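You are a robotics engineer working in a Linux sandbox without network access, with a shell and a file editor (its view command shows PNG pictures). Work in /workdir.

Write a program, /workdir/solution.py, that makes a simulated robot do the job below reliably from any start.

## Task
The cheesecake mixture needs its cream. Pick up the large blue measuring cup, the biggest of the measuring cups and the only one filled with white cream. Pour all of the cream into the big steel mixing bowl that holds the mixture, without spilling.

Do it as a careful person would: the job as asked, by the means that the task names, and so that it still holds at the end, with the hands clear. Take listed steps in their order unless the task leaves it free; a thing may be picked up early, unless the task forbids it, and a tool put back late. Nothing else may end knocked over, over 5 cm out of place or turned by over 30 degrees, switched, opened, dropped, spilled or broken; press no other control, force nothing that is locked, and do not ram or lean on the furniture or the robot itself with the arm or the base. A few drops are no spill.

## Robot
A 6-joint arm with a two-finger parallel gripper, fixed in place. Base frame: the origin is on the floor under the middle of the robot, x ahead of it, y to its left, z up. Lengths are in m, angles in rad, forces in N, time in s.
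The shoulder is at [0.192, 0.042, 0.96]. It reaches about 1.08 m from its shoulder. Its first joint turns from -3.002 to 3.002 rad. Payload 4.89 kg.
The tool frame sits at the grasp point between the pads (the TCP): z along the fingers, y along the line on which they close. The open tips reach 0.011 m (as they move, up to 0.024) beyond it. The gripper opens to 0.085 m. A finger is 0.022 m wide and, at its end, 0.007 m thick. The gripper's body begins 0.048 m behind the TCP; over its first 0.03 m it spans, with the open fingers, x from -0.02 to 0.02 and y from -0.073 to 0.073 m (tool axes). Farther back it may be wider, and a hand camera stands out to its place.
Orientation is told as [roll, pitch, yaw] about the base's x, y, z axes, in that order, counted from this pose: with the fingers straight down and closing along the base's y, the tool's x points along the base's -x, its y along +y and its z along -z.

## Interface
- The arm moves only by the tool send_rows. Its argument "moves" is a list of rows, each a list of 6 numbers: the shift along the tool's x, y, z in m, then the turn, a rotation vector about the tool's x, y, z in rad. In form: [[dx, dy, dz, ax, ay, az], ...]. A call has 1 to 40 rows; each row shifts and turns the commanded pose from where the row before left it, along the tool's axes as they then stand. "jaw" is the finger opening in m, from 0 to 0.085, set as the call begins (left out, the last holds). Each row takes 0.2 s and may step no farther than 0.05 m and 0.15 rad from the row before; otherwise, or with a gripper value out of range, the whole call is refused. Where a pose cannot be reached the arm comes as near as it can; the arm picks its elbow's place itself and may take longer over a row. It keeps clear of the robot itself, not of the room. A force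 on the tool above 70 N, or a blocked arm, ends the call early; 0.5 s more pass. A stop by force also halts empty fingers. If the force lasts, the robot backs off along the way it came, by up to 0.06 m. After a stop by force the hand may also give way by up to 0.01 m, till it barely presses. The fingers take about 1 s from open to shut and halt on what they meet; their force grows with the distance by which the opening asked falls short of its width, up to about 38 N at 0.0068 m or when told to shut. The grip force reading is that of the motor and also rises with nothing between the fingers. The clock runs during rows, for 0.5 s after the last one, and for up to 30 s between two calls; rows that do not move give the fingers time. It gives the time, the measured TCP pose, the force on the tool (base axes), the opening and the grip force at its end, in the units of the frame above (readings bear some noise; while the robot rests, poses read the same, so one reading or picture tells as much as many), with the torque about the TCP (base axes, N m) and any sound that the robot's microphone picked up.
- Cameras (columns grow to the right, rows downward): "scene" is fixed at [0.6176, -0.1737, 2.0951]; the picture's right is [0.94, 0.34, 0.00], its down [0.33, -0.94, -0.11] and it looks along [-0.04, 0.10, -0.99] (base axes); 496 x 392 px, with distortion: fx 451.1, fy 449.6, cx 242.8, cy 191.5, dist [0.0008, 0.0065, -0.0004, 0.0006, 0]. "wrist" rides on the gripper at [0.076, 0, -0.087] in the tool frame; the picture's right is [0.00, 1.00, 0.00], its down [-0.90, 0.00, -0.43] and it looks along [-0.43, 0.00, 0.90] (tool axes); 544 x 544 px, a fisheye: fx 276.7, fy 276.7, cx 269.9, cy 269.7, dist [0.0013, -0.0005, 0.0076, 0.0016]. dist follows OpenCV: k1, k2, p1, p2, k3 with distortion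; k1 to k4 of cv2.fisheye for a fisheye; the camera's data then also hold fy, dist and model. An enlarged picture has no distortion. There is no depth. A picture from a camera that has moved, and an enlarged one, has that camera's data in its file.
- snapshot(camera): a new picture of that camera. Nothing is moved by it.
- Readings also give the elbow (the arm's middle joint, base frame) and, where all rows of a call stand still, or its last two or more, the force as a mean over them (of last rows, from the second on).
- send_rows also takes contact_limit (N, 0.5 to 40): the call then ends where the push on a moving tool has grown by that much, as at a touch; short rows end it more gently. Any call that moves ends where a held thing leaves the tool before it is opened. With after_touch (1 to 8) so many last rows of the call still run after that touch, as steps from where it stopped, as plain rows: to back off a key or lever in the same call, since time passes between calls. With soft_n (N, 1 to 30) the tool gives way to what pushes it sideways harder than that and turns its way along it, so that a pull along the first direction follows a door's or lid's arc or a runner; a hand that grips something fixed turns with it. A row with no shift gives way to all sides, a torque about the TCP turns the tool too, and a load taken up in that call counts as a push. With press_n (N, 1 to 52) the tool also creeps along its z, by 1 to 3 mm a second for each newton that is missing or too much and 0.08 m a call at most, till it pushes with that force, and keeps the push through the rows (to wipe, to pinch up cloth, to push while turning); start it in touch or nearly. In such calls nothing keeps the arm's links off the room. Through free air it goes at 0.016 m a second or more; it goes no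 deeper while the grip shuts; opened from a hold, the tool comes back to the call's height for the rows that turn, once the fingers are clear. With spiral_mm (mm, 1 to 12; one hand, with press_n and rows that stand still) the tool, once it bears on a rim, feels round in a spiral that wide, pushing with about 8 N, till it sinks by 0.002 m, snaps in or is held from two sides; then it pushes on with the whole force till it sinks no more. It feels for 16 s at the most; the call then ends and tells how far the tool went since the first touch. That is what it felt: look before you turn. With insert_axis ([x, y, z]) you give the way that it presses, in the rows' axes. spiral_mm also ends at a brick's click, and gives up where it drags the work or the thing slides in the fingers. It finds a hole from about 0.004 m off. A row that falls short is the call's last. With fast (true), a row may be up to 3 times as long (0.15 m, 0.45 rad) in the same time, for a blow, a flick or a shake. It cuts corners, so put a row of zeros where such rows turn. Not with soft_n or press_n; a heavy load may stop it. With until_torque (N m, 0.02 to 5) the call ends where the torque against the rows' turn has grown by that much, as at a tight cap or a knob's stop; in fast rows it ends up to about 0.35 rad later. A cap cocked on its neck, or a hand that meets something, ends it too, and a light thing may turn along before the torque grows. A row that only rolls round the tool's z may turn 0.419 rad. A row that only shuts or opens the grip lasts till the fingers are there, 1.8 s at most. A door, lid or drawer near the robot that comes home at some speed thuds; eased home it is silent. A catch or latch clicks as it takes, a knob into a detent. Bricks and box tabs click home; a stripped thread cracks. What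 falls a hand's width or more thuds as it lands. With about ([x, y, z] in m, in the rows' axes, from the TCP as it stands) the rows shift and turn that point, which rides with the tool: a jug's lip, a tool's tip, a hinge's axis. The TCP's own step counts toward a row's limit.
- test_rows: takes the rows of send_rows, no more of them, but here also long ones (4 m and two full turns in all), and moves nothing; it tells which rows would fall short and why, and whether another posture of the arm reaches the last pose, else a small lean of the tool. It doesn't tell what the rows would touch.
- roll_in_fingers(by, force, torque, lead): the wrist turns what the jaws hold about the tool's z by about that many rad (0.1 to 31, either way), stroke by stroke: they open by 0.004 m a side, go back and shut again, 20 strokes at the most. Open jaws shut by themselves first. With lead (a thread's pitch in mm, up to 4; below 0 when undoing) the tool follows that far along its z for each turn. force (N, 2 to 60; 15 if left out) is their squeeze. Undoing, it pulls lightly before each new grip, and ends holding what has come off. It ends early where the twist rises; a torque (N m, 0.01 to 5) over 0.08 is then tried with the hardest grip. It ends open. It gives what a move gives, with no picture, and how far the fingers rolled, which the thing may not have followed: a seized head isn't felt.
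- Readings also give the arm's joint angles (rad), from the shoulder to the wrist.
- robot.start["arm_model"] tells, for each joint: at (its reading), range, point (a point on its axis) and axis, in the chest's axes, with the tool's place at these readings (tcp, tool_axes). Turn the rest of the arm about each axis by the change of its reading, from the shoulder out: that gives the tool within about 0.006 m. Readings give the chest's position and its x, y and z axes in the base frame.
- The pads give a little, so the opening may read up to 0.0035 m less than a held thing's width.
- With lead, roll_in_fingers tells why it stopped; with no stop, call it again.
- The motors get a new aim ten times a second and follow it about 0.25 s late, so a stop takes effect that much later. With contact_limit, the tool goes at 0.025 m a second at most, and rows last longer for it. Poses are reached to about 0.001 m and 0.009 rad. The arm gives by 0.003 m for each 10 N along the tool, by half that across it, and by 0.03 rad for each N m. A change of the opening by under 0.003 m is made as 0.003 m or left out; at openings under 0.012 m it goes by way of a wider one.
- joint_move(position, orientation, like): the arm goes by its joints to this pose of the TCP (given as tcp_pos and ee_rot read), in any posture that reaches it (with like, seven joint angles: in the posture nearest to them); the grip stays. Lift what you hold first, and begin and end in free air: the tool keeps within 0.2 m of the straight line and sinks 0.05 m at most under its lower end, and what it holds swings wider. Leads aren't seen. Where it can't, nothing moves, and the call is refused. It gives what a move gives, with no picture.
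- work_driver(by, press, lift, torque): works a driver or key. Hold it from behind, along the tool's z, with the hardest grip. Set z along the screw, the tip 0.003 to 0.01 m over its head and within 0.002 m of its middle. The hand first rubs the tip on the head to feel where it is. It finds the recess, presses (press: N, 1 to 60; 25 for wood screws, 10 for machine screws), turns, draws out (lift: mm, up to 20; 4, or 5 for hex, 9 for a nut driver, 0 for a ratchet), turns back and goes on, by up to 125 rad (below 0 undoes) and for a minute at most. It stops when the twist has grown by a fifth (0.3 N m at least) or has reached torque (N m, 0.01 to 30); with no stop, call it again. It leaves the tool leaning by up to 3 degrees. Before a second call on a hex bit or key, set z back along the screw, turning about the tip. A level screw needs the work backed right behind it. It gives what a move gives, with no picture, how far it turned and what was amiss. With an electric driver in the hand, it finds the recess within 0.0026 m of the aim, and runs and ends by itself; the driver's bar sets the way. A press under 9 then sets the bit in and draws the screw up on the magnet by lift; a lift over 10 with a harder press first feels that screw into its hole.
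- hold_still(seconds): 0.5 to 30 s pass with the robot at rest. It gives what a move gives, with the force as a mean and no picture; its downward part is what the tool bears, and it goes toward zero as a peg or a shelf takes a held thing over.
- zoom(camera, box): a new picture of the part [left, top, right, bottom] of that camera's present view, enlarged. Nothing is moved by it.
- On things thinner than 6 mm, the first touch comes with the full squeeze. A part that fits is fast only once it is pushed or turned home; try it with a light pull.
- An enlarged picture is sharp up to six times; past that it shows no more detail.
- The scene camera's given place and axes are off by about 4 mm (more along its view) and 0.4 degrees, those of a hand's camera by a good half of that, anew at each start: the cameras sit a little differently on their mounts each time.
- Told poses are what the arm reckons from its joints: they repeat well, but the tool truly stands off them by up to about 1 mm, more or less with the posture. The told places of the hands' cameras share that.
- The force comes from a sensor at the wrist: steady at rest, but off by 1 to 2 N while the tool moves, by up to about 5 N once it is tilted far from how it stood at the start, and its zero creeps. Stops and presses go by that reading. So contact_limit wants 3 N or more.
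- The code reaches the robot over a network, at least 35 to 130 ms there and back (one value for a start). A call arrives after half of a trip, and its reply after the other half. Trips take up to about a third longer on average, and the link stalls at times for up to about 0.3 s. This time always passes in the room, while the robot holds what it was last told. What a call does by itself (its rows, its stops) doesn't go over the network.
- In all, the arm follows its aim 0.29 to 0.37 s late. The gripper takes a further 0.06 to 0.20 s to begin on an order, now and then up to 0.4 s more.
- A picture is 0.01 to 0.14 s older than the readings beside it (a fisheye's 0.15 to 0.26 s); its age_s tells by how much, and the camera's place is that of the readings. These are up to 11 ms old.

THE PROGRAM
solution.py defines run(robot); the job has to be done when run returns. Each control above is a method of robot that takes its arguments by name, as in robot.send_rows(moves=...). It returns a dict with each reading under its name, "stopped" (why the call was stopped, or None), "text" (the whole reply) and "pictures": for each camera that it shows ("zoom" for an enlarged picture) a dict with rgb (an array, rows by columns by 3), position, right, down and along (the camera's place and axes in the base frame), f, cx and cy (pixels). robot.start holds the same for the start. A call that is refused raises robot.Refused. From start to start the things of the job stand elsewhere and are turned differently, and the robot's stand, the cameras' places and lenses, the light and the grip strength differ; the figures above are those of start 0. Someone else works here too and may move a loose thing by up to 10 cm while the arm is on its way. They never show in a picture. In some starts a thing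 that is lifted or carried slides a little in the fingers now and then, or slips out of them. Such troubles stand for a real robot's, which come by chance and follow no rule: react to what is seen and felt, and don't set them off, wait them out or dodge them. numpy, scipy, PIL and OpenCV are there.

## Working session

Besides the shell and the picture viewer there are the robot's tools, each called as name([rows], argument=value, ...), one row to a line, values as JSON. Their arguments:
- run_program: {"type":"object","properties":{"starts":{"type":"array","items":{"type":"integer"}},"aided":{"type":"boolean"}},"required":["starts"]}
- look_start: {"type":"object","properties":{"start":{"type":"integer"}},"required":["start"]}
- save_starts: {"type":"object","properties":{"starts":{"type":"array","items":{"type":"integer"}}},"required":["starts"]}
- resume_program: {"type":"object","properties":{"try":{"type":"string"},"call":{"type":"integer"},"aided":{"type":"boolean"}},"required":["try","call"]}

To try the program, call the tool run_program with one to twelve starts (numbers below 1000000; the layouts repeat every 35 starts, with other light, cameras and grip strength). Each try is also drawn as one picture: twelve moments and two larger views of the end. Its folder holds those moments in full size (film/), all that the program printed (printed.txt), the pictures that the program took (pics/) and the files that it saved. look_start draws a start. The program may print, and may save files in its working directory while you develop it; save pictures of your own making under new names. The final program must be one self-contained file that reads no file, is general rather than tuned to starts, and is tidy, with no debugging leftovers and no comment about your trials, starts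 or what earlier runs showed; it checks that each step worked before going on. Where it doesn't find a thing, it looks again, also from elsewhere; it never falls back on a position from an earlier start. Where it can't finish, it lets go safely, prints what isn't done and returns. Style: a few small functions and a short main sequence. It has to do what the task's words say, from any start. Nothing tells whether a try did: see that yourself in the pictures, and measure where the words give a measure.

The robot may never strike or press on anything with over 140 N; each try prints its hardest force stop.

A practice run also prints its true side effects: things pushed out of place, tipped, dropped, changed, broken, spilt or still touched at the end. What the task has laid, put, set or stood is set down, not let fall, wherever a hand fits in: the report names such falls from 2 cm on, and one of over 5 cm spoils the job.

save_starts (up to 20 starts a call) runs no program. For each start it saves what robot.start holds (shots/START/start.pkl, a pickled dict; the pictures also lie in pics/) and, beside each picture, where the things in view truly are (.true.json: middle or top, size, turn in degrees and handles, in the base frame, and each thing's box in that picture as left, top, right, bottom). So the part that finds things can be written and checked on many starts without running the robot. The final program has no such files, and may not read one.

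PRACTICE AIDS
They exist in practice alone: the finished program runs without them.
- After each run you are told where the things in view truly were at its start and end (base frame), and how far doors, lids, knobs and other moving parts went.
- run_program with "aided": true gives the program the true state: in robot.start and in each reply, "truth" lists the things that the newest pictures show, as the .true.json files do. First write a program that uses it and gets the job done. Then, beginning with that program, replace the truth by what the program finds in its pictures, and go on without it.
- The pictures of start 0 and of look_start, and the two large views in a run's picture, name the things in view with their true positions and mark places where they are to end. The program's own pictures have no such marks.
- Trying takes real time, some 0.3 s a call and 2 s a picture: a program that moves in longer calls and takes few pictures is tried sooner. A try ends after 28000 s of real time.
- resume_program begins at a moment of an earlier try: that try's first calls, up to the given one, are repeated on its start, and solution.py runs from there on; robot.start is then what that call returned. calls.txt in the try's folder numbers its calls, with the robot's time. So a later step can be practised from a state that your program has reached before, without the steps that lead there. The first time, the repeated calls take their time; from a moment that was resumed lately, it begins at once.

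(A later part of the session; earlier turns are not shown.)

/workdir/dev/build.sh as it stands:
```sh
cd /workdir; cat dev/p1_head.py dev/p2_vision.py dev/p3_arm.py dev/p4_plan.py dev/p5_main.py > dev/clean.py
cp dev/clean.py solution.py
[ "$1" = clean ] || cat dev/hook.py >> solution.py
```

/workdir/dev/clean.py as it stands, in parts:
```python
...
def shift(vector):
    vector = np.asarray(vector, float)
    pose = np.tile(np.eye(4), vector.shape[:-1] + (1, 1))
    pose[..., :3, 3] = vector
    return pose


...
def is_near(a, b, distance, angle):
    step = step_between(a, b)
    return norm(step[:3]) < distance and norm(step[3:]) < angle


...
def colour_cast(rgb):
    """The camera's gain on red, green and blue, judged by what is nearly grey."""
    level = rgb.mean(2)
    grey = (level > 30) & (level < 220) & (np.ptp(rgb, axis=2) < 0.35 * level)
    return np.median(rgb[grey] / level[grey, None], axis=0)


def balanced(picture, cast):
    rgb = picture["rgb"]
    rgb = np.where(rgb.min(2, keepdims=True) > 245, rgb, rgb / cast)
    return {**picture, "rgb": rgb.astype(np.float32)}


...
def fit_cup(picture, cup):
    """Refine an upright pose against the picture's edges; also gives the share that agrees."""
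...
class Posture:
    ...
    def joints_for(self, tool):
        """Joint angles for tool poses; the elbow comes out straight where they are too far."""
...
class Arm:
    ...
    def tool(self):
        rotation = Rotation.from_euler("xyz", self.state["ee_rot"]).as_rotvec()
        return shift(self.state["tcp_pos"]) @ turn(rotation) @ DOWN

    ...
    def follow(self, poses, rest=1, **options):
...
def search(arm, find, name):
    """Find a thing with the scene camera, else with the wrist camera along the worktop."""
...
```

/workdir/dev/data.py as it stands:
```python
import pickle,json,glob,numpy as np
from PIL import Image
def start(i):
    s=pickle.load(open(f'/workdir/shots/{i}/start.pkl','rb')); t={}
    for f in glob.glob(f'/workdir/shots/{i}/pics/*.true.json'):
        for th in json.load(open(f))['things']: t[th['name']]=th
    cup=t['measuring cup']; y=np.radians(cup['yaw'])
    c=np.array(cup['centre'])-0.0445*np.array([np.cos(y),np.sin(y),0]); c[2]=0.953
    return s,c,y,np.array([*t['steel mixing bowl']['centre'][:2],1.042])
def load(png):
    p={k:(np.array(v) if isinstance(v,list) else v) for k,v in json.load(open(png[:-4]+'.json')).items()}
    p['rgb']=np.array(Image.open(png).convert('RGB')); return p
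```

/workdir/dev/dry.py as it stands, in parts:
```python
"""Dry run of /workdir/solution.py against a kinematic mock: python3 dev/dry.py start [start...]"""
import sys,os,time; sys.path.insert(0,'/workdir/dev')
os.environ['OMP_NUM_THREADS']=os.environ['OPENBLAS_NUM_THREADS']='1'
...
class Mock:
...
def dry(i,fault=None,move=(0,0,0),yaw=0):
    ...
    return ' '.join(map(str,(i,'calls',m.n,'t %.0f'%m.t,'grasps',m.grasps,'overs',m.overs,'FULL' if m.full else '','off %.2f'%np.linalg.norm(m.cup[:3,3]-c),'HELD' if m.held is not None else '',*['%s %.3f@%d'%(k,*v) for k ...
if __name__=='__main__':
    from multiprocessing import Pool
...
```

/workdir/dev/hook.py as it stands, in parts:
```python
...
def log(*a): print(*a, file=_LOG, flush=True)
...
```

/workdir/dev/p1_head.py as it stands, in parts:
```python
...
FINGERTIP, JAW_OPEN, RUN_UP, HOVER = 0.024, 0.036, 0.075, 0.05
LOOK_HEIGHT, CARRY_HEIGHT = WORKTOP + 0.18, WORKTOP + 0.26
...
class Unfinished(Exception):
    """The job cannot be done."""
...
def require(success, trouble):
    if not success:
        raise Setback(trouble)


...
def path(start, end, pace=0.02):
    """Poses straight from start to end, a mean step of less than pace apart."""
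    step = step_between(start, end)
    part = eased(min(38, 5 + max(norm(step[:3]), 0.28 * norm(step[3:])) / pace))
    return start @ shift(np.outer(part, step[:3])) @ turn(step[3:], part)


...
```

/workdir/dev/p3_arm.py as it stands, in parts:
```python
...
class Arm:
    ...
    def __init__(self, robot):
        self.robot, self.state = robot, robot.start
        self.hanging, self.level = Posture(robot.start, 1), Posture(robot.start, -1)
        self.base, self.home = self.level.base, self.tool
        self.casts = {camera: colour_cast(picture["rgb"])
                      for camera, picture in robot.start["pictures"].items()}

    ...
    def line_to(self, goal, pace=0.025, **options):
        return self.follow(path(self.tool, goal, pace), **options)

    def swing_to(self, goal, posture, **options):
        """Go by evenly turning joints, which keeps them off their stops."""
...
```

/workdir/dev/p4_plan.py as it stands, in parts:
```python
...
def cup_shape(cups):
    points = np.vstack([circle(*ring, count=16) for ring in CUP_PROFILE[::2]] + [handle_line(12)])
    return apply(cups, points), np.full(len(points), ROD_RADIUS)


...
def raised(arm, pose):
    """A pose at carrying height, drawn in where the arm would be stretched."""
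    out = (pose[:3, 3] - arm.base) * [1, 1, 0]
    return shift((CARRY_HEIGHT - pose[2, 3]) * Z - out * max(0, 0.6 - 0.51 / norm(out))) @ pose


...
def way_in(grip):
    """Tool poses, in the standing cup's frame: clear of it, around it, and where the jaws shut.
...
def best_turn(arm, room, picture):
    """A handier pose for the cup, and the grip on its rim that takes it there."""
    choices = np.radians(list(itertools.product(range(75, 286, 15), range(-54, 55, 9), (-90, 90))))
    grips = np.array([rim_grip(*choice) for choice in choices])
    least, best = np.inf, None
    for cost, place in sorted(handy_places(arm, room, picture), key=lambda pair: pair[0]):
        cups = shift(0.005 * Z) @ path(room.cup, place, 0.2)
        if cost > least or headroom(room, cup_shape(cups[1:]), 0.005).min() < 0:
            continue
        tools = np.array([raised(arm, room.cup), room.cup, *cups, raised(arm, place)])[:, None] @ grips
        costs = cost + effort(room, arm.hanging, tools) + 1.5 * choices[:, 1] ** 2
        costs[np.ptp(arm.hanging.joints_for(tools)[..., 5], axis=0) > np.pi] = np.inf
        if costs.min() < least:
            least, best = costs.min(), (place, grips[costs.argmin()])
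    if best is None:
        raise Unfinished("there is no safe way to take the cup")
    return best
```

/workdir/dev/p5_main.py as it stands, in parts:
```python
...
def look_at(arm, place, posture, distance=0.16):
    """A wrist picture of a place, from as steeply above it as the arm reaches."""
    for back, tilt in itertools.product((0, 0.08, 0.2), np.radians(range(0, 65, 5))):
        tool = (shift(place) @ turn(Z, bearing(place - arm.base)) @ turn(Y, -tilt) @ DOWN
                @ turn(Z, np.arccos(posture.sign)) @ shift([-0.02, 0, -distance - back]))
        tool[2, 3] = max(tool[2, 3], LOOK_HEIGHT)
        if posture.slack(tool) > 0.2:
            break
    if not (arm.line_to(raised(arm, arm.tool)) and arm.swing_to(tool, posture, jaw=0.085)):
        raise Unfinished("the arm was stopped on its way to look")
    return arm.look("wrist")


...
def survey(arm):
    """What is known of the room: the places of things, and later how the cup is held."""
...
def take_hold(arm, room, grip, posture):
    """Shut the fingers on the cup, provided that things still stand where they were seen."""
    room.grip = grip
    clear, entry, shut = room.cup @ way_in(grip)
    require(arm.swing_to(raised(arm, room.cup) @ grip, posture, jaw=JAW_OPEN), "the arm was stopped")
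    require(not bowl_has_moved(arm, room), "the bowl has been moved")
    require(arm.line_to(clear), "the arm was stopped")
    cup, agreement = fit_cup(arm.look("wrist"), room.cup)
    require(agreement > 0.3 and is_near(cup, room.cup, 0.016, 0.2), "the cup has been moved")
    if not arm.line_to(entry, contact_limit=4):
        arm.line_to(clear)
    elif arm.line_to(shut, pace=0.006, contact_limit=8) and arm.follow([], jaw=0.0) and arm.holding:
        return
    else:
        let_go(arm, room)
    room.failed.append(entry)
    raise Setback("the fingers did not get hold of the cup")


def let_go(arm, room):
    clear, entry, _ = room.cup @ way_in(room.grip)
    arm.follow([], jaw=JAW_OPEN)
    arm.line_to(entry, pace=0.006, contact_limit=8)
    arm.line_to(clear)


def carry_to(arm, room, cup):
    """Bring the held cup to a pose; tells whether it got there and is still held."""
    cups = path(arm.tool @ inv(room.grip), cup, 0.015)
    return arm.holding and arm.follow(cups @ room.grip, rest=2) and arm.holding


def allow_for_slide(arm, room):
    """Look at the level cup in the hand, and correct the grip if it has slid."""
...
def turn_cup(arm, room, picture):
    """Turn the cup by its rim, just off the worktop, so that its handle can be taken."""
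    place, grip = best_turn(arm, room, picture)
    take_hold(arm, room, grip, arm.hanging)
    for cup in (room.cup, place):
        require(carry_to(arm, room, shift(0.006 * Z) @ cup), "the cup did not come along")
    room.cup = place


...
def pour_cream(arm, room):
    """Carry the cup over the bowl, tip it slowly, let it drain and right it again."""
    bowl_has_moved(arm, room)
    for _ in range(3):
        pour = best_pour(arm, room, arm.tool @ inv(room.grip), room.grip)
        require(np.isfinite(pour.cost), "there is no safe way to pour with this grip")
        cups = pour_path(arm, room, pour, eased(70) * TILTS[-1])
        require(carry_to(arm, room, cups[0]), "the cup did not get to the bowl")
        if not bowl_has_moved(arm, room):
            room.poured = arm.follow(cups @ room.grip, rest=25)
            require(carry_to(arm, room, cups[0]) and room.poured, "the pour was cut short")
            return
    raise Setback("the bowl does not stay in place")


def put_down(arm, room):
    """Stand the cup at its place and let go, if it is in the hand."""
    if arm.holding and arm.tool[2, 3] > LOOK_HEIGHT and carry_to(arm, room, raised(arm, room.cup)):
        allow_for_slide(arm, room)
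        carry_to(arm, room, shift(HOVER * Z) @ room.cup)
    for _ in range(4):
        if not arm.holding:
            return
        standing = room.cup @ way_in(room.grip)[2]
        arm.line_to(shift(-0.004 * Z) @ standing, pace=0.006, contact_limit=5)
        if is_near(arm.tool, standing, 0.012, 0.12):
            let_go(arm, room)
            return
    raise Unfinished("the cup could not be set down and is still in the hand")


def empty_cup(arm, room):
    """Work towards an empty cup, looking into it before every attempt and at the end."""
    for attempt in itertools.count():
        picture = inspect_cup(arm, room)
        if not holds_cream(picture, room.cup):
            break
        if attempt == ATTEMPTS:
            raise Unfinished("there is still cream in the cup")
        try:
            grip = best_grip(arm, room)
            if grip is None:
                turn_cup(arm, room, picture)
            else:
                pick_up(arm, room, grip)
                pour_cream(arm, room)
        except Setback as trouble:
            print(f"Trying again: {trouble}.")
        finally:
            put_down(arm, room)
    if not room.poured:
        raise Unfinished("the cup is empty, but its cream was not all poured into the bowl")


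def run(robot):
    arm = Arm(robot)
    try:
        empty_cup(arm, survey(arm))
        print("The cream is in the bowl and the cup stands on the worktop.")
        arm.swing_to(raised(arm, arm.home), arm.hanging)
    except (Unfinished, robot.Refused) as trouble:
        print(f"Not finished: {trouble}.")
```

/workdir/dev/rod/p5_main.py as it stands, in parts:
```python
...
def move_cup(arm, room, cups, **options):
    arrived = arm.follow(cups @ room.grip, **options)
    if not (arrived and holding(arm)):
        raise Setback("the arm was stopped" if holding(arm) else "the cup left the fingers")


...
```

run_program(starts=[2,4,8,16,25,28,29,30], aided=true)

```text
start 2: the program ran to its end; ended at 130 s after 37 calls; force stops 0; side effects: none; picture: runs/017_start2/film.png
truly, at the start (base frame, m): measuring cup middle [0.791, -0.248, 0.928], turned -80.0 degrees; steel mixing bowl middle [0.773, 0.204, 0.973], turned -90.0 degrees; beater middle [0.706, 0.309, 1.057], turned 19.0 degrees
truly, at the end (base frame, m): measuring cup middle [0.795, -0.246, 0.928], turned -76.0 degrees; steel mixing bowl middle [0.773, 0.204, 0.973], turned -90.0 degrees; beater middle [0.706, 0.309, 1.057], turned 19.0 degrees; front left ring key middle [0.694, 0.135, 0.903], slid to -0.0 (shut 0.0, open 0.002); back left ring key middle [0.694, 0.109, 0.903], slid to -0.0 (shut 0.0, open 0.002); beater middle [0.74, 0.321, 1.057], turned 19.0 degrees; front right ring key middle [0.694, 0.083, 0.903], slid to -0.0 (shut 0.0, open 0.002); back right ring key middle [0.694, 0.057, 0.903], slid to -0.0 (shut 0.0, open 0.002); hob minus key middle [0.694, 0.02, 0.903], slid to -0.0 (shut 0.0, open 0.002)
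truly, parts that move: front left ring key slides from 0 (shut) to 2 (open) mm: -0 at the start, -0 to -0 on the way, -0 at the end; back left ring key slides from 0 (shut) to 2 (open) mm: -0 at the start, -0 to -0 on the way, -0 at the end; front right ring key slides from 0 (shut) to 2 (open) mm: -0 at the start, -0 to -0 on the way, -0 at the end; back right ring key slides from 0 (shut) to 2 (open) mm: -0 at the start, -0 to -0 on the way, -0 at the end; hob minus key slides from 0 (shut) to 2 (open) mm: -0 at the start, -0 to -0 on the way, -0 at the end; cooker hood high fan button slides from 0 (shut) to 2 (open) mm: -0 at the start, -0 to -0 on the way, -0 at the end; cooker hood low fan button slides from 0 (shut) to 2 (open) mm: -0 at the start, -0 to -0 on the way, -0 at the end; cooker hood light button slides from 0 (shut) to 2 (open) mm: -0 at the start, -0 to -0 on the way, -0 at the end
The cream is in the bowl and the cup stands on the worktop.

start 4: the program ran to its end; ended at 173 s after 53 calls; force stops 0; side effects: none; picture: runs/017_start4/film.png
truly, at the start (base frame, m): measuring cup middle [1.002, -0.169, 0.928], turned 5.0 degrees; steel mixing bowl middle [0.823, 0.204, 0.973], turned -90.0 degrees
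truly, at the end (base frame, m): measuring cup middle [0.964, -0.211, 0.928], turned -79.0 degrees; steel mixing bowl middle [0.823, 0.204, 0.973], turned -90.0 degrees; beater middle [0.756, 0.309, 1.057], turned 19.0 degrees
truly, parts that move: hob power key slides from 0 (shut) to 2 (open) mm: -0 at the start, -0 to -0 on the way, -0 at the end; hob plus key slides from 0 (shut) to 2 (open) mm: -0 at the start, -0 to -0 on the way, -0 at the end; hob minus key slides from 0 (shut) to 2 (open) mm: -0 at the start, -0 to -0 on the way, -0 at the end; back right ring key slides from 0 (shut) to 2 (open) mm: -0 at the start, -0 to -0 on the way, -0 at the end; front right ring key slides from 0 (shut) to 2 (open) mm: -0 at the start, -0 to -0 on the way, -0 at the end; back left ring key slides from 0 (shut) to 2 (open) mm: -0 at the start, -0 to -0 on the way, -0 at the end; cooker hood high fan button slides from 0 (shut) to 2 (open) mm: -0 at the start, -0 to -0 on the way, -0 at the end; cooker hood low fan button slides from 0 (shut) to 2 (open) mm: -0 at the start, -0 to -0 on the way, -0 at the end
The cream is in the bowl and the cup stands on the worktop.

start 8: the program ran to its end; ended at 171 s after 53 calls; force stops 0; side effects: none; picture: runs/017_start8/film.png
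truly, at the start (base frame, m): measuring cup middle [0.85, -0.154, 0.928], turned 61.0 degrees; steel mixing bowl middle [0.772, 0.204, 0.973], turned -90.0 degrees
truly, at the end (base frame, m): measuring cup middle [0.824, -0.153, 0.928], turned 93.0 degrees; steel mixing bowl middle [0.772, 0.204, 0.973], turned -90.0 degrees; back right ring key middle [0.694, 0.057, 0.903], slid to -0.0 (shut 0.0, open 0.002); front right ring key middle [0.694, 0.083, 0.903], slid to -0.0 (shut 0.0, open 0.002); hob minus key middle [0.694, 0.02, 0.903], slid to -0.0 (shut 0.0, open 0.002); back left ring key middle [0.694, 0.109, 0.903], slid to -0.0 (shut 0.0, open 0.002); front left ring key middle [0.694, 0.135, 0.903], slid to -0.0 (shut 0.0, open 0.002); hob plus key middle [0.694, -0.008, 0.903], slid to -0.0 (shut 0.0, open 0.002); beater middle [0.706, 0.309, 1.057], turned 19.0 degrees; hob power key middle [0.694, -0.045, 0.903], slid to -0.0 (shut 0.0, open 0.002); beater middle [0.74, 0.321, 1.057], turned 19.0 degrees
truly, parts that move: back right ring key slides from 0 (shut) to 2 (open) mm: -0 at the start, -0 to -0 on the way, -0 at the end; front right ring key slides from 0 (shut) to 2 (open) mm: -0 at the start, -0 to -0 on the way, -0 at the end; back left ring key slides from 0 (shut) to 2 (open) mm: -0 at the start, -0 to -0 on the way, -0 at the end; hob minus key slides from 0 (shut) to 2 (open) mm: -0 at the start, -0 to -0 on the way, -0 at the end; hob plus key slides from 0 (shut) to 2 (open) mm: -0 at the start, -0 to -0 on the way, -0 at the end; hob power key slides from 0 (shut) to 2 (open) mm: -0 at the start, -0 to -0 on the way, -0 at the end; front left ring key slides from 0 (shut) to 2 (open) mm: -0 at the start, -0 to -0 on the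 way, -0 at the end; top baking drawer slides from 0 (shut) to 380 (open) mm: 0 at the start, 0 to 0 on the way, 0 at the end
The cream is in the bowl and the cup stands on the worktop.

start 16: the program ran to its end; ended at 172 s after 53 calls; force stops 0; side effects: none; picture: runs/017_start16/film.png
truly, at the start (base frame, m): measuring cup middle [0.983, 0.02, 0.928], turned 15.0 degrees; steel mixing bowl middle [0.723, 0.454, 0.973], turned -90.0 degrees; silicone spatula middle [0.59, -0.08, 0.906], turned -90.0 degrees
truly, at the end (base frame, m): measuring cup middle [0.797, 0.038, 0.928], turned 62.0 degrees; steel mixing bowl middle [0.723, 0.454, 0.973], turned -90.0 degrees; silicone spatula middle [0.59, -0.08, 0.906], turned -90.0 degrees; hob power key middle [0.644, 0.205, 0.903], slid to -0.0 (shut 0.0, open 0.002); hob plus key middle [0.644, 0.242, 0.903], slid to -0.0 (shut 0.0, open 0.002); hob minus key middle [0.644, 0.27, 0.903], slid to -0.0 (shut 0.0, open 0.002); back right ring key middle [0.644, 0.307, 0.903], slid to -0.0 (shut 0.0, open 0.002)
truly, parts that move: hob power key slides from 0 (shut) to 2 (open) mm: -0 at the start, -0 to -0 on the way, -0 at the end; hob plus key slides from 0 (shut) to 2 (open) mm: -0 at the start, -0 to -0 on the way, -0 at the end; hob minus key slides from 0 (shut) to 2 (open) mm: -0 at the start, -0 to -0 on the way, -0 at the end; back right ring key slides from 0 (shut) to 2 (open) mm: -0 at the start, -0 to -0 on the way, -0 at the end; front right ring key slides from 0 (shut) to 2 (open) mm: -0 at the start, -0 to -0 on the way, -0 at the end; back left ring key slides from 0 (shut) to 2 (open) mm: -0 at the start, -0 to -0 on the way, -0 at the end; kitchen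 scale tare button slides from 0 (shut) to 2 (open) mm: -0 at the start, -0 to -0 on the way, -0 at the end; cooker hood high fan button slides from 0 (shut) to 2 (open) mm: -0 at the start, -0 to -0 on the way, -0 at the end
The cream is in the bowl and the cup stands on the worktop.

start 25: the program ran to its end; ended at 175 s after 53 calls; force stops 0; side effects: none; picture: runs/017_start25/film.png
truly, at the start (base frame, m): measuring cup middle [1.082, -0.234, 0.928], turned -4.0 degrees; steel mixing bowl middle [0.823, 0.204, 0.973], turned -90.0 degrees
truly, at the end (base frame, m): measuring cup middle [0.902, -0.241, 0.928], turned 58.0 degrees; steel mixing bowl middle [0.823, 0.204, 0.973], turned -90.0 degrees
truly, parts that move: cooker hood high fan button slides from 0 (shut) to 2 (open) mm: -0 at the start, -0 to -0 on the way, -0 at the end; cooker hood low fan button slides from 0 (shut) to 2 (open) mm: -0 at the start, -0 to -0 on the way, -0 at the end; cooker hood light button slides from 0 (shut) to 2 (open) mm: -0 at the start, -0 to -0 on the way, -0 at the end; hob power key slides from 0 (shut) to 2 (open) mm: -0 at the start, -0 to -0 on the way, -0 at the end; back left ring key slides from 0 (shut) to 2 (open) mm: -0 at the start, -0 to -0 on the way, -0 at the end; front left ring key slides from 0 (shut) to 2 (open) mm: -0 at the start, -0 to -0 on the way, -0 at the end; kitchen scale tare button slides from 0 (shut) to 2 (open) mm: -0 at the start, -0 to -0 on the way, -0 at the end
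The cream is in the bowl and the cup stands on the worktop.

start 28: the program ran to its end; ended at 128 s after 37 calls; force stops 0; side effects: none; picture: runs/017_start28/film.png
truly, at the start (base frame, m): measuring cup middle [0.976, -0.298, 0.928], turned -158.0 degrees; steel mixing bowl middle [0.823, 0.104, 0.973], turned -90.0 degrees
truly, at the end (base frame, m): measuring cup middle [0.988, -0.305, 0.928], turned -153.0 degrees; steel mixing bowl middle [0.823, 0.104, 0.973], turned -90.0 degrees
truly, parts that move: cooker hood light button slides from 0 (shut) to 2 (open) mm: -0 at the start, -0 to -0 on the way, -0 at the end; cooker hood low fan button slides from 0 (shut) to 2 (open) mm: -0 at the start, -0 to -0 on the way, -0 at the end; cooker hood high fan button slides from 0 (shut) to 2 (open) mm: -0 at the start, -0 to -0 on the way, -0 at the end; back left ring key slides from 0 (shut) to 2 (open) mm: -0 at the start, -0 to -0 on the way, -0 at the end; front right ring key slides from 0 (shut) to 2 (open) mm: -0 at the start, -0 to -0 on the way, -0 at the end; back right ring key slides from 0 (shut) to 2 (open) mm: -0 at the start, -0 to -0 on the way, -0 at the end; hob minus key slides from 0 (shut) to 2 (open) mm: -0 at the start, -0 to -0 on the way, -0 at the end; hob plus key slides from 0 (shut) to 2 (open) mm: -0 at the start, -0 to -0 on the way, -0 at the end
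The cream is in the bowl and the cup stands on the worktop.

start 29: the program ran to its end; ended at 176 s after 53 calls; force stops 0; side effects: none; picture: runs/017_start29/film.png
truly, at the start (base frame, m): measuring cup middle [1.081, -0.219, 0.928], turned -11.0 degrees; steel mixing bowl middle [0.823, 0.204, 0.973], turned -90.0 degrees
truly, at the end (base frame, m): measuring cup middle [0.906, -0.223, 0.928], turned 63.0 degrees; steel mixing bowl middle [0.823, 0.204, 0.973], turned -90.0 degrees; front right ring key middle [0.744, 0.083, 0.903], slid to -0.0 (shut 0.0, open 0.002); back right ring key middle [0.744, 0.057, 0.903], slid to -0.0 (shut 0.0, open 0.002); back left ring key middle [0.744, 0.109, 0.903], slid to -0.0 (shut 0.0, open 0.002); hob minus key middle [0.744, 0.02, 0.903], slid to -0.0 (shut 0.0, open 0.002); front left ring key middle [0.744, 0.135, 0.903], slid to -0.0 (shut 0.0, open 0.002)
truly, parts that move: front right ring key slides from 0 (shut) to 2 (open) mm: -0 at the start, -0 to -0 on the way, -0 at the end; back right ring key slides from 0 (shut) to 2 (open) mm: -0 at the start, -0 to -0 on the way, -0 at the end; back left ring key slides from 0 (shut) to 2 (open) mm: -0 at the start, -0 to -0 on the way, -0 at the end; hob minus key slides from 0 (shut) to 2 (open) mm: -0 at the start, -0 to -0 on the way, -0 at the end; hob power key slides from 0 (shut) to 2 (open) mm: -0 at the start, -0 to -0 on the way, -0 at the end; hob plus key slides from 0 (shut) to 2 (open) mm: -0 at the start, -0 to -0 on the way, -0 at the end; kitchen scale tare button slides from 0 (shut) to 2 (open) mm: -0 at the start, -0 to -0 on the way, -0 at the end; dial turns from 0 (shut) to 355 (open) degrees: 0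 at the start, 0 to 0 on the way, 0 at the end
The cream is in the bowl and the cup stands on the worktop.

start 30: the program ran to its end; ended at 176 s after 53 calls; force stops 0; side effects: none; picture: runs/017_start30/film.png
truly, at the start (base frame, m): measuring cup middle [0.835, -0.43, 0.928], turned -2.0 degrees; steel mixing bowl middle [0.773, 0.154, 0.973], turned -90.0 degrees; cooker hood high fan button middle [0.717, -0.035, 1.63], slid to -0.0 (shut 0.0, open 0.002); cooker hood low fan button middle [0.717, 0.0, 1.63], slid to -0.0 (shut 0.0, open 0.002)
truly, at the end (base frame, m): measuring cup middle [0.81, -0.399, 0.928], turned 59.0 degrees; steel mixing bowl middle [0.773, 0.154, 0.973], turned -90.0 degrees; hob minus key middle [0.694, -0.03, 0.903], slid to -0.0 (shut 0.0, open 0.002); back right ring key middle [0.694, 0.007, 0.903], slid to -0.0 (shut 0.0, open 0.002); hob plus key middle [0.694, -0.058, 0.903], slid to -0.0 (shut 0.0, open 0.002); front right ring key middle [0.694, 0.033, 0.903], slid to -0.0 (shut 0.0, open 0.002); hob power key middle [0.694, -0.095, 0.903], slid to -0.0 (shut 0.0, open 0.002); back left ring key middle [0.694, 0.059, 0.903], slid to -0.0 (shut 0.0, open 0.002); front left ring key middle [0.694, 0.085, 0.903], slid to -0.0 (shut 0.0, open 0.002); beater middle [0.706, 0.259, 1.057], turned 19.0 degrees
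truly, parts that move: cooker hood high fan button slides from 0 (shut) to 2 (open) mm: -0 at the start, -0 to -0 on the way, -0 at the end; cooker hood low fan button slides from 0 (shut) to 2 (open) mm: -0 at the start, -0 to -0 on the way, -0 at the end; hob minus key slides from 0 (shut) to 2 (open) mm: -0 at the start, -0 to -0 on the way, -0 at the end; back right ring key slides from 0 (shut) to 2 (open) mm: -0 at the start, -0 to -0 on the way, -0 at the end; hob plus key slides from 0 (shut) to 2 (open) mm: -0 at the start, -0 to -0 on the way, -0 at the end; front right ring key slides from 0 (shut) to 2 (open) mm: -0 at the start, -0 to -0 on the way, -0 at the end; hob power key slides from 0 (shut) to 2 (open) mm: -0 at the start, -0 to -0 on the way, -0 at the end; back left ring key slides from 0 (shut) to 2 (open) mm: -0 at the start, -0 to -0 on the way, -0 at the end
The cream is in the bowl and the cup stands on the worktop.
```

```bash
cd /workdir && mkdir -p dev/v1 && cp dev/p?_*.py dev/clean.py dev/v1/ && cat > dev/brief.py <<'EOF'
import sys,re,glob
for d in sorted(g for a in sys.argv[1:] for g in glob.glob(a)):
    L=open(d+'/log.txt').read().splitlines(); out=[]; last=None
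    for l in L:
        w=l.split()
        if len(w)>1 and w[1] in('scene','wrist'): last=(w[1],eval(l.split(None,2)[2]))
        elif w[0]=='fit_cup': out.append('f'+w[-1][1:])
        elif w[0]=='best_grip' and w[1]!='None': out.append('phi'+w[-1])
        elif w[0]=='best_turn': out.append('turn')
        elif w[0]=='find_bowl' and w[1]=='None': out.append('nobowl')
        elif w[0]=='find_cup':
            if w[1]=='None': out.append('nocup')
            elif last[0]=='scene' and last[1] and last[1][0][2]>1:
                v=list(map(float,re.findall(r'-?\d+\.\d*',l))); out.append('held(%.0f,%.0f,%.0f t%s)'%((v[0]-last[1][0][0])*1e3,(v[1]-last[1][0][1])*1e3,v[5]-last[1][1],last[1][2]))
        elif len(w)>1 and w[1]=='move':
            m=re.search(r'\] ([\d.]+) ([\d.]+) (\{.*\})?',l)
            if float(m[1])<0.02 and 'w%.0f'%(float(m[1])*1e3) not in out[-3:]: out.append('w%.0f'%(float(m[1])*1e3))
            if m[3]: out.append(w[0]+':'+m[3][:110])
    print(d[5:],*out)
EOF
python3 dev/brief.py 'runs/017*'
```

```text
017_start16 f.96 turn f.73 w6 w4 15:{'stopped': "stopped in row 4: the force on the tool changed by as much as was asked; the commanded pose now l f.90 phi85 f.67 w7 held(-2,6,0 t2) w6 held(-3,6,1 t2) f.92
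017_start2 f.96 phi-85 f.74 w7 held(2,-11,3 t2) held(1,-11,3 t2) f.94
017_start25 f.85 turn f.67 w6 15:{'stopped': "stopped in row 6: the force on the tool changed by as much as was asked; the commanded pose now l f.86 phi85 f.68 w7 held(-10,5,0 t2) w6 held(-12,6,-2 t3) 44:{'stopped': "stopped in row 17: the force on the tool changed by as much as was asked; the commanded pose now  f.87
017_start28 f.88 phi-55 f.67 w7 held(1,-8,-1 t2) held(2,-6,2 t0) f.85
017_start29 f.84 turn f.76 w4 15:{'stopped': "stopped in row 7: the force on the tool changed by as much as was asked; the commanded pose now l f.87 phi85 f.65 w7 held(1,-3,-3 t2) held(3,-2,0 t1) f.83
017_start30 f.96 turn f.83 w6 15:{'stopped': "stopped in row 5: the force on the tool changed by as much as was asked; the commanded pose now l f.89 phi85 f.58 w7 held(12,3,-1 t2) w6 held(9,4,-2 t3) f.88
017_start4 f.94 turn f.81 w6 w5 15:{'stopped': "stopped in row 4: the force on the tool changed by as much as was asked; the commanded pose now l f.97 phi-85 f.79 w7 held(1,-7,0 t2) w6 held(2,-7,0 t1) w7 f.93
017_start8 f.93 turn f.81 w4 15:{'stopped': "stopped in row 7: the force on the tool changed by as much as was asked; the commanded pose now l f.94 phi85 f.69 w7 held(0,-8,-1 t2) w6 held(0,-8,-1 t1) w7 44:{'stopped': "stopped in row 17: the force on the tool changed by as much as was asked; the commanded pose now  f.92
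```

```bash
cd /workdir && cat > dev/t6.py <<'EOF'
import sys; sys.path.insert(0,'/workdir/dev')
from dry import *
def case(k):
    rng=np.random.default_rng(k)
    while 1:
        i=int(rng.integers(35)); a=rng.uniform(0,6.28); mv=rng.uniform(0.04,0.1)*np.array([np.cos(a),np.sin(a),0]); dy=rng.uniform(-0.6,0.6)
        s,c,y,B=start(i); c=c+mv; h=c+0.12*np.array([np.cos(y+dy),np.sin(y+dy),0]); K=B+[0.207,-0.554,0]
        if np.linalg.norm((c-K)[:2])>0.095 and np.linalg.norm((h-K)[:2])>0.06 and np.linalg.norm(((h+c)/2-K)[:2])>0.065 and c[1]>B[1]-0.6: break
    r=dry(i,move=mv,yaw=dy).replace("['The cream is in the bowl and the cup stands on the worktop.']",'OK')
    import re; r=re.sub(r'slack 0.129@\d+','',r)
    return '%d: rel %s r%.2f yaw %d | '%(k,(c-B)[:2].round(2),np.hypot(c[0]-0.06,c[1]),np.degrees(y+dy))+r
if __name__=='__main__':
    from multiprocessing import Pool
    for r in Pool().imap(case,range(int(sys.argv[1]),int(sys.argv[2]))): print(r,flush=True)
EOF
timeout 560 python3 dev/t6.py 0 150 > /tmp/t6.txt; wc -l /tmp/t6.txt; grep -v OK /tmp/t6.txt; grep -E "(bowl|carton|mixer|cup|hood|low) (-|0.00)|SPILL|fall|grasps [3-9]|slack (-|0.0[0-4])" /tmp/t6.txt
```

```text
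150 /tmp/t6.txt
78: rel [ 0.28 -0.47] r1.07 yaw 19 | 25 calls 2 t 11 grasps 0 overs 0 FULL off 0.00  ['Not finished: there is no safe way to take the cup.'] cpu 4
91: rel [ 0.29 -0.48] r1.09 yaw -18 | 25 calls 2 t 11 grasps 0 overs 0 FULL off 0.00  ['Not finished: there is no safe way to take the cup.'] cpu 2
0: rel [ 0.21 -0.37] r0.99 yaw -44 | 29 calls 40 t 157 grasps 2 overs 2  off 0.16   carton -0.000@9 OK cpu 4
8: rel [ 0.27 -0.44] r1.06 yaw 15 | 25 calls 40 t 160 grasps 2 overs 2  off 0.10  slack -0.049@14 OK cpu 7
13: rel [ 0.15 -0.46] r0.93 yaw 146 | 31 calls 27 t 122 grasps 1 overs 2  off 0.00   mixer 0.008@16 carton 0.024@9 OK cpu 2
18: rel [ 0.09 -0.44] r0.87 yaw 134 | 31 calls 27 t 122 grasps 1 overs 2  off 0.00   mixer 0.009@16 OK cpu 2
71: rel [-0.12 -0.59] r0.81 yaw 13 | 33 calls 27 t 123 grasps 1 overs 2  off 0.00  slack -0.200@23 OK cpu 2
122: rel [ 0.23 -0.45] r1.05 yaw -139 | 28 calls 40 t 156 grasps 2 overs 2  off 0.16   carton 0.006@8 OK cpu 4
```

```bash
cd /workdir && cat > dev/t5.py <<'EOF'
import sys,pickle,glob; sys.path.insert(0,'dev')
from clean import *
rng=np.random.default_rng(0); R=[]
for d in sorted(g for a in sys.argv[1:] for g in glob.glob(a)):
    st,out=pickle.load(open(d+'/out.pkl','rb')); cast=colour_cast(st['pictures']['wrist']['rgb'])
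    for o in out:
        if o['camera']!='wrist' or not 0.02<o['state']['grip_width']<0.06 or 'fit' not in o: continue
        p=balanced(o['picture'],cast)
        for k in range(40):
            a=rng.uniform(0,6.28); m=rng.uniform(0.02,0.1); g=shift(m*np.array([np.cos(a),np.sin(a),0]))@o['guess']
            try: cup,sh=fit_cup(p,g)
            except Exception as e: print(d,e); continue
            R.append((m,sh,is_near(cup,g,0.016,0.2)))
R=np.array(R); ok=R[R[:,2]>0]; print(len(R),len(ok)); print(ok[ok[:,1].argsort()[::-1][:12],:2].round(3).tolist())
EOF
python3 dev/t5.py 'runs/016*' 'runs/017*'
```

```text
800 203
[[0.02, 0.681], [0.025, 0.428], [0.035, 0.41], [0.035, 0.409], [0.034, 0.401], [0.034, 0.348], [0.028, 0.332], [0.047, 0.33], [0.051, 0.329], [0.047, 0.316], [0.026, 0.304], [0.055, 0.292]]
```

```bash
cd /workdir && cat > dev/t7.py <<'EOF'
import sys; sys.path.insert(0,'/workdir/dev')
import dry as D, t6, numpy as np
np.set_printoptions(precision=2,suppress=True,linewidth=200)
k,n=map(int,sys.argv[1:3]); old=D.Mock.note; cnt=[0]
def note(m,key,v):
    if key=='slack' and m.n==n:
        cnt[0]+=1
        if cnt[0]%4==1: print(m.tool[:3,3],m.P.joints_for(m.tool),'%.2f'%v)
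    old(m,key,v)
D.Mock.note=note; print(t6.case(k))
EOF
python3 dev/t7.py 8 14; python3 dev/t7.py 71 23
```

```text
[ 0.9233 -0.2469  1.0172] [-0.6257  1.0069  0.5524  1.5206  0.7831 -1.7361] 0.35
[ 0.91   -0.2431  1.0868] [-0.6313  0.9682  0.4464  1.3702  0.7833 -1.7441] 0.25
[ 0.8966 -0.2393  1.1564] [-0.6372  1.0087  0.1816  1.1401  0.7836 -1.7524] -0.02
8: rel [ 0.27 -0.44] r1.06 yaw 15 | 25 calls 40 t 160 grasps 2 overs 2  off 0.10  slack -0.049@14 OK cpu 7
[ 0.7691 -0.4112  0.9827] [-0.4639  0.9988  0.662  -0.5255 -2.4356 -1.0771] 0.34
[ 0.7691 -0.4112  1.0465] [-0.4639  0.9961  0.5041 -0.686  -2.4356 -1.0771] 0.30
[ 0.7691 -0.4112  1.1336] [-0.4639  1.1377  0.     -1.0486 -2.4356 -1.0771] -0.20
[ 0.7691 -0.4112  1.16  ] [-0.4639  1.1089  0.     -1.0773 -2.4356 -1.0771] -0.20
71: rel [-0.12 -0.59] r0.81 yaw 13 | 33 calls 27 t 123 grasps 1 overs 2  off 0.00  slack -0.200@23 OK cpu 2
```

```bash
cd /workdir && python3 - <<'EOF'
p='dev/p5_main.py'; s=open(p).read()
s=s.replace('''    if not (arm.line_to(raised(arm, arm.tool)) and arm.swing_to(tool, posture, jaw=0.085)):
''','''    arm.swing_to(tool, posture, jaw=0.085)
    if arm.state["stopped"]:
''')
s=s.replace("agreement > 0.3 and","agreement > 0.36 and")
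a=s.index('def put_down'); b=s.index('def empty_cup')
s=s[:a]+'''def put_down(arm, room):
    """Stand the cup at its place if it is in the hand, and lift the hand clear."""
    for _ in range(4):
        if arm.tool[2, 3] > LOOK_HEIGHT and carry_to(arm, room, raised(arm, room.cup)):
            allow_for_slide(arm, room)
            carry_to(arm, room, shift(HOVER * Z) @ room.cup)
        if arm.tool[2, 3] < LOOK_HEIGHT and arm.holding:
            standing = room.cup @ way_in(room.grip)[2]
            arm.line_to(shift(-0.004 * Z) @ standing, pace=0.006, contact_limit=5)
            if is_near(arm.tool, standing, 0.012, 0.12):
                let_go(arm, room)
    if arm.holding:
        raise Unfinished("the cup could not be set down and is still in the hand")
    if arm.tool[2, 3] < LOOK_HEIGHT - 0.01:
        arm.line_to(raised(arm, room.cup) @ room.grip)


'''+s[b:]
s=s.replace('''    try:
        empty_cup(arm, survey(arm))
''','''    home = raised(arm, arm.tool)  # low enough to swing out from it under the cooker hood
    try:
        arm.line_to(home)
        empty_cup(arm, survey(arm))
''').replace("arm.swing_to(raised(arm, arm.home), arm.hanging)","arm.swing_to(home, arm.hanging)")
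open(p,'w').write(s)
p='dev/p3_arm.py'; s=open(p).read()
s=s.replace("self.base, self.home = self.level.base, self.tool","self.base = self.level.base")
open(p,'w').write(s)
p='dev/p4_plan.py'; s=open(p).read()
s=s.replace("path(room.cup, place, 0.2)","path(room.cup, place, 0.04)").replace("cup_shape(cups[1:]), 0.005","cup_shape(cups[3:]), 0.005").replace("room.cup, *cups, raised","room.cup, *cups[::-4], raised")
open(p,'w').write(s)
EOF
sh dev/build.sh
cat > dev/t8.py <<'EOF'
import sys,re; sys.path.insert(0,'/workdir/dev')
from dry import *
def mv(m):
    if m.held is None: m.cup=m.G['shift']([-0.04,-0.06,0])@m.cup@m.G['turn'](m.G['Z'],0.4)
def case(a):
    i,n,f=a
    try: r=dry(i,{n:mv if f=='move' else f})
    except Exception as e: r='CRASH '+repr(e)
    r=r.replace("'The cream is in the bowl and the cup stands on the worktop.'",'OK').replace('Trying again: ','')
    return '%s@%d '%(f,n)+re.sub(r'slack 0.129@\d+|cpu \d+|calls \d+ t \d+|overs \d+|off \S+','',r)
if __name__=='__main__':
    from multiprocessing import Pool
    i,N=int(sys.argv[1]),int(sys.argv[2])
    for r in Pool().imap(case,[(i,n,f) for f in sys.argv[3:] for n in range(1,N)]):
        if not re.fullmatch(r'\S+ \d+\s+grasps \d\s+\[OK\]\s*',r): print(re.sub(' +',' ',r),flush=True)
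EOF
timeout 570 python3 dev/t8.py 0 39 stop drop move refuse
```

```text
stop@2 0 grasps 0 FULL ['Not finished: the arm was stopped on its way to look.'] 
stop@3 0 grasps 2 ['the arm was stopped.', OK] 
stop@4 0 grasps 2 ['the arm was stopped.', OK] 
stop@5 0 grasps 2 ['the fingers did not get hold of the cup.', OK] 
stop@6 0 grasps 2 ['the fingers did not get hold of the cup.', OK] 
stop@7 0 grasps 3 ['the fingers did not get hold of the cup.', OK] 
stop@8 0 grasps 3 ['the cup did not come along.', OK] 
stop@9 0 grasps 1 FULL HELD ['the cup did not come along.', 'Not finished: the cup could not be set down and is still in the hand.'] 
stop@15 0 grasps 1 FULL ['Not finished: the arm was stopped on its way to look.'] 
stop@17 0 grasps 1 FULL ['Not finished: the arm was stopped on its way to look.'] 
stop@18 0 grasps 2 ['the arm was stopped.', OK] 
stop@19 0 grasps 2 ['the arm was stopped.', OK] 
stop@20 0 grasps 2 ['the fingers did not get hold of the cup.', OK] 
stop@21 0 grasps 2 ['the fingers did not get hold of the cup.', OK] 
stop@22 0 grasps 3 ['the fingers did not get hold of the cup.', OK] 
stop@23 0 grasps 3 ['the cup did not come up.', OK] 
stop@24 0 grasps 3 ['the cup did not come up.', OK] 
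stop@25 0 grasps 3 ['the cup did not get to the bowl.', OK] 
stop@26 0 grasps 3 ['the pour was cut short.', OK] 
stop@27 0 grasps 2 ['the pour was cut short.', 'Not finished: the cup is empty, but its cream was not all poured into the bowl.'] 
stop@28 0 grasps 2 ['the pour was cut short.', 'Not finished: the cup is empty, but its cream was not all poured into the bowl.'] 
stop@29 0 grasps 2 ['the pour was cut short.', OK] 
stop@37 0 grasps 2 ['Not finished: the arm was stopped on its way to look.'] 
drop@7 0 grasps 3 ['the fingers did not get hold of the cup.', OK] 
drop@8 0 grasps 3 ['the cup did not come along.', OK] 
drop@9 0 grasps 2 ['the cup did not come along.', OK] 
drop@22 0 grasps 3 ['the fingers did not get hold of the cup.', OK] 
drop@23 0 grasps 3 fall 0.030@23 ['the cup did not come up.', OK] 
drop@24 0 grasps 3 fall 0.142@24 ['the cup did not come up.', OK] 
drop@25 0 grasps 2 FULL fall 0.219@25 ['the cup did not get to the bowl.', 'Not finished: there is no safe way to take the cup.'] 
drop@26 0 grasps 2 FULL fall 0.231@26 ['the pour was cut short.', 'Not finished: there is no safe way to take the cup.'] 
drop@27 0 grasps 2 fall 0.180@27 ['the pour was cut short.', 'Not finished: the cup is empty, but its cream was not all poured into the bowl.'] 
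drop@28 0 grasps 2 fall 0.176@28 ['the pour was cut short.', 'Not finished: the cup is empty, but its cream was not all poured into the bowl.'] 
drop@29 0 grasps 2 bowl 0.016@31 fall 0.213@29 ['the pour was cut short.', OK] 
drop@30 0 grasps 2 fall 0.214@30 [OK] 
drop@31 0 grasps 2 fall 0.094@31 [OK] 
move@3 0 grasps 1 ['the cup has been moved.', OK] 
move@4 0 grasps 1 ['the cup has been moved.', OK] 
move@18 0 grasps 2 ['the cup has been moved.', OK] 
move@19 0 grasps 2 ['the cup has been moved.', OK] 
move@20 0 grasps 2 bowl 0.024@35 [OK] 
move@21 0 grasps 2 bowl 0.024@35 [OK] 
move@22 0 grasps 2 bowl 0.024@35 [OK] 
refuse@1 0 grasps 0 FULL ['Not finished: refused.'] 
refuse@2 0 grasps 0 FULL ['Not finished: refused.'] 
refuse@3 0 grasps 0 FULL ['Not finished: refused.'] 
refuse@4 0 grasps 0 FULL ['Not finished: refused.'] 
refuse@5 0 grasps 0 FULL ['Not finished: refused.'] 
refuse@6 0 grasps 0 FULL ['Not finished: refused.'] 
refuse@7 0 grasps 0 FULL ['Not finished: refused.'] 
refuse@8 0 grasps 1 FULL ['Not finished: refused.'] 
refuse@9 0 grasps 1 FULL ['Not finished: refused.'] 
refuse@10 0 grasps 1 FULL HELD ['Not finished: refused.'] 
refuse@11 0 grasps 1 FULL HELD ['Not finished: refused.'] 
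refuse@12 0 grasps 1 FULL ['Not finished: refused.'] 
refuse@13 0 grasps 1 FULL ['Not finished: refused.'] 
refuse@14 0 grasps 1 FULL ['Not finished: refused.'] 
refuse@15 0 grasps 1 FULL ['Not finished: refused.'] 
refuse@16 0 grasps 1 FULL ['Not finished: refused.'] 
refuse@17 0 grasps 1 FULL ['Not finished: refused.'] 
refuse@18 0 grasps 1 FULL ['Not finished: refused.'] 
refuse@19 0 grasps 1 FULL ['Not finished: refused.'] 
refuse@20 0 grasps 1 FULL ['Not finished: refused.'] 
refuse@21 0 grasps 1 FULL ['Not finished: refused.'] 
refuse@22 0 grasps 1 FULL ['Not finished: refused.'] 
refuse@23 0 grasps 2 FULL ['Not finished: refused.'] 
refuse@24 0 grasps 2 FULL ['Not finished: refused.'] 
refuse@25 0 grasps 2 FULL ['Not finished: refused.'] 
refuse@26 0 grasps 2 FULL ['Not finished: refused.'] 
refuse@27 0 grasps 2 FULL SPILL@28 SPILL@28 ['Not finished: refused.'] 
refuse@28 0 grasps 2 ['Not finished: refused.'] 
refuse@29 0 grasps 2 ['Not finished: refused.'] 
refuse@30 0 grasps 2 HELD ['Not finished: refused.'] 
refuse@31 0 grasps 2 HELD ['Not finished: refused.'] 
refuse@32 0 grasps 2 HELD ['Not finished: refused.'] 
refuse@33 0 grasps 2 HELD ['Not finished: refused.'] 
refuse@34 0 grasps 2 ['Not finished: refused.'] 
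refuse@35 0 grasps 2 ['Not finished: refused.'] 
refuse@36 0 grasps 2 ['Not finished: refused.'] 
refuse@37 0 grasps 2 ['Not finished: refused.'] 
refuse@38 0 grasps 2 [OK, 'Not finished: refused.'] 
```

```bash
cd /workdir && python3 - <<'EOF'
p='dev/p5_main.py'; s=open(p).read()
s=s.replace('''    for cup in (room.cup, place):
        require(carry_to(arm, room, shift(0.006 * Z) @ cup), "the cup did not come along")
    room.cup = place
''','''    lift = shift(0.006 * Z)
    arrived = carry_to(arm, room, lift @ room.cup) and carry_to(arm, room, lift @ place)
    room.cup = place if arrived else inv(lift) @ arm.tool @ inv(grip)
    require(arrived, "the cup did not come along")
''')
s=s.replace('''    cups = path(arm.tool @ inv(room.grip), cup, 0.015)
    return arm.holding and arm.follow(cups @ room.grip, rest=2) and arm.holding
''','''    return move_cup(arm, room, path(arm.tool @ inv(room.grip), cup, 0.015))
''')
s=s.replace('''def carry_to(arm, room, cup):
    """Bring the held cup to a pose; tells whether it got there and is still held."""
''','''def move_cup(arm, room, cups, rest=2):
    """Take the held cup through poses; tells whether it got there and is still held."""
    if not arm.holding:
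        return False
    arrived = arm.follow(cups @ room.grip, rest)
    if not arm.holding:
        print("The cup has slipped out of the fingers.")
    return arrived and arm.holding


def carry_to(arm, room, cup):
''')
s=s.replace("room.poured = arm.follow(cups @ room.grip, rest=25)","room.poured = move_cup(arm, room, cups, rest=25)")
open(p,'w').write(s)
EOF
sh dev/build.sh; python3 dev/dry.py 0 1 25 33; python3 - <<'EOF'
import sys; sys.path.insert(0,'/workdir/dev')
import t8,t6
for a in ((0,9,'stop'),(0,8,'stop'),(0,30,'drop')): print(t8.case(a))
for k in (0,8,71,122): print(t6.case(k))
EOF
```

```text
0 calls 40 t 163 grasps 2 overs 2  off 0.00  slack 0.129@38 ['The cream is in the bowl and the cup stands on the worktop.'] cpu 3
1 calls 27 t 119 grasps 1 overs 2  off 0.00  slack 0.129@25 carton 0.024@9 ['The cream is in the bowl and the cup stands on the worktop.'] cpu 2
25 calls 40 t 162 grasps 2 overs 2  off 0.16  slack 0.129@38 carton 0.025@9 ['The cream is in the bowl and the cup stands on the worktop.'] cpu 4
33 calls 40 t 159 grasps 2 overs 2  off 0.00  slack 0.129@38 ['The cream is in the bowl and the cup stands on the worktop.'] cpu 4
stop@9 0  grasps 2      ['the cup did not come along.', OK] 
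stop@8 0  grasps 3      ['the cup did not come along.', OK] 
drop@30 0  grasps 2      fall 0.214@30 ['The cup has slipped out of the fingers.', OK] 
0: rel [ 0.21 -0.37] r0.99 yaw -44 | 29 calls 40 t 154 grasps 2 overs 2  off 0.16   OK cpu 4
8: rel [ 0.27 -0.44] r1.06 yaw 15 | 25 calls 40 t 161 grasps 2 overs 2  off 0.10   OK cpu 5
71: rel [-0.12 -0.59] r0.81 yaw 13 | 33 calls 27 t 123 grasps 1 overs 2  off 0.00   OK cpu 2
122: rel [ 0.23 -0.45] r1.05 yaw -139 | 28 calls 40 t 156 grasps 2 overs 2  off 0.16   carton 0.006@8 OK cpu 3
```

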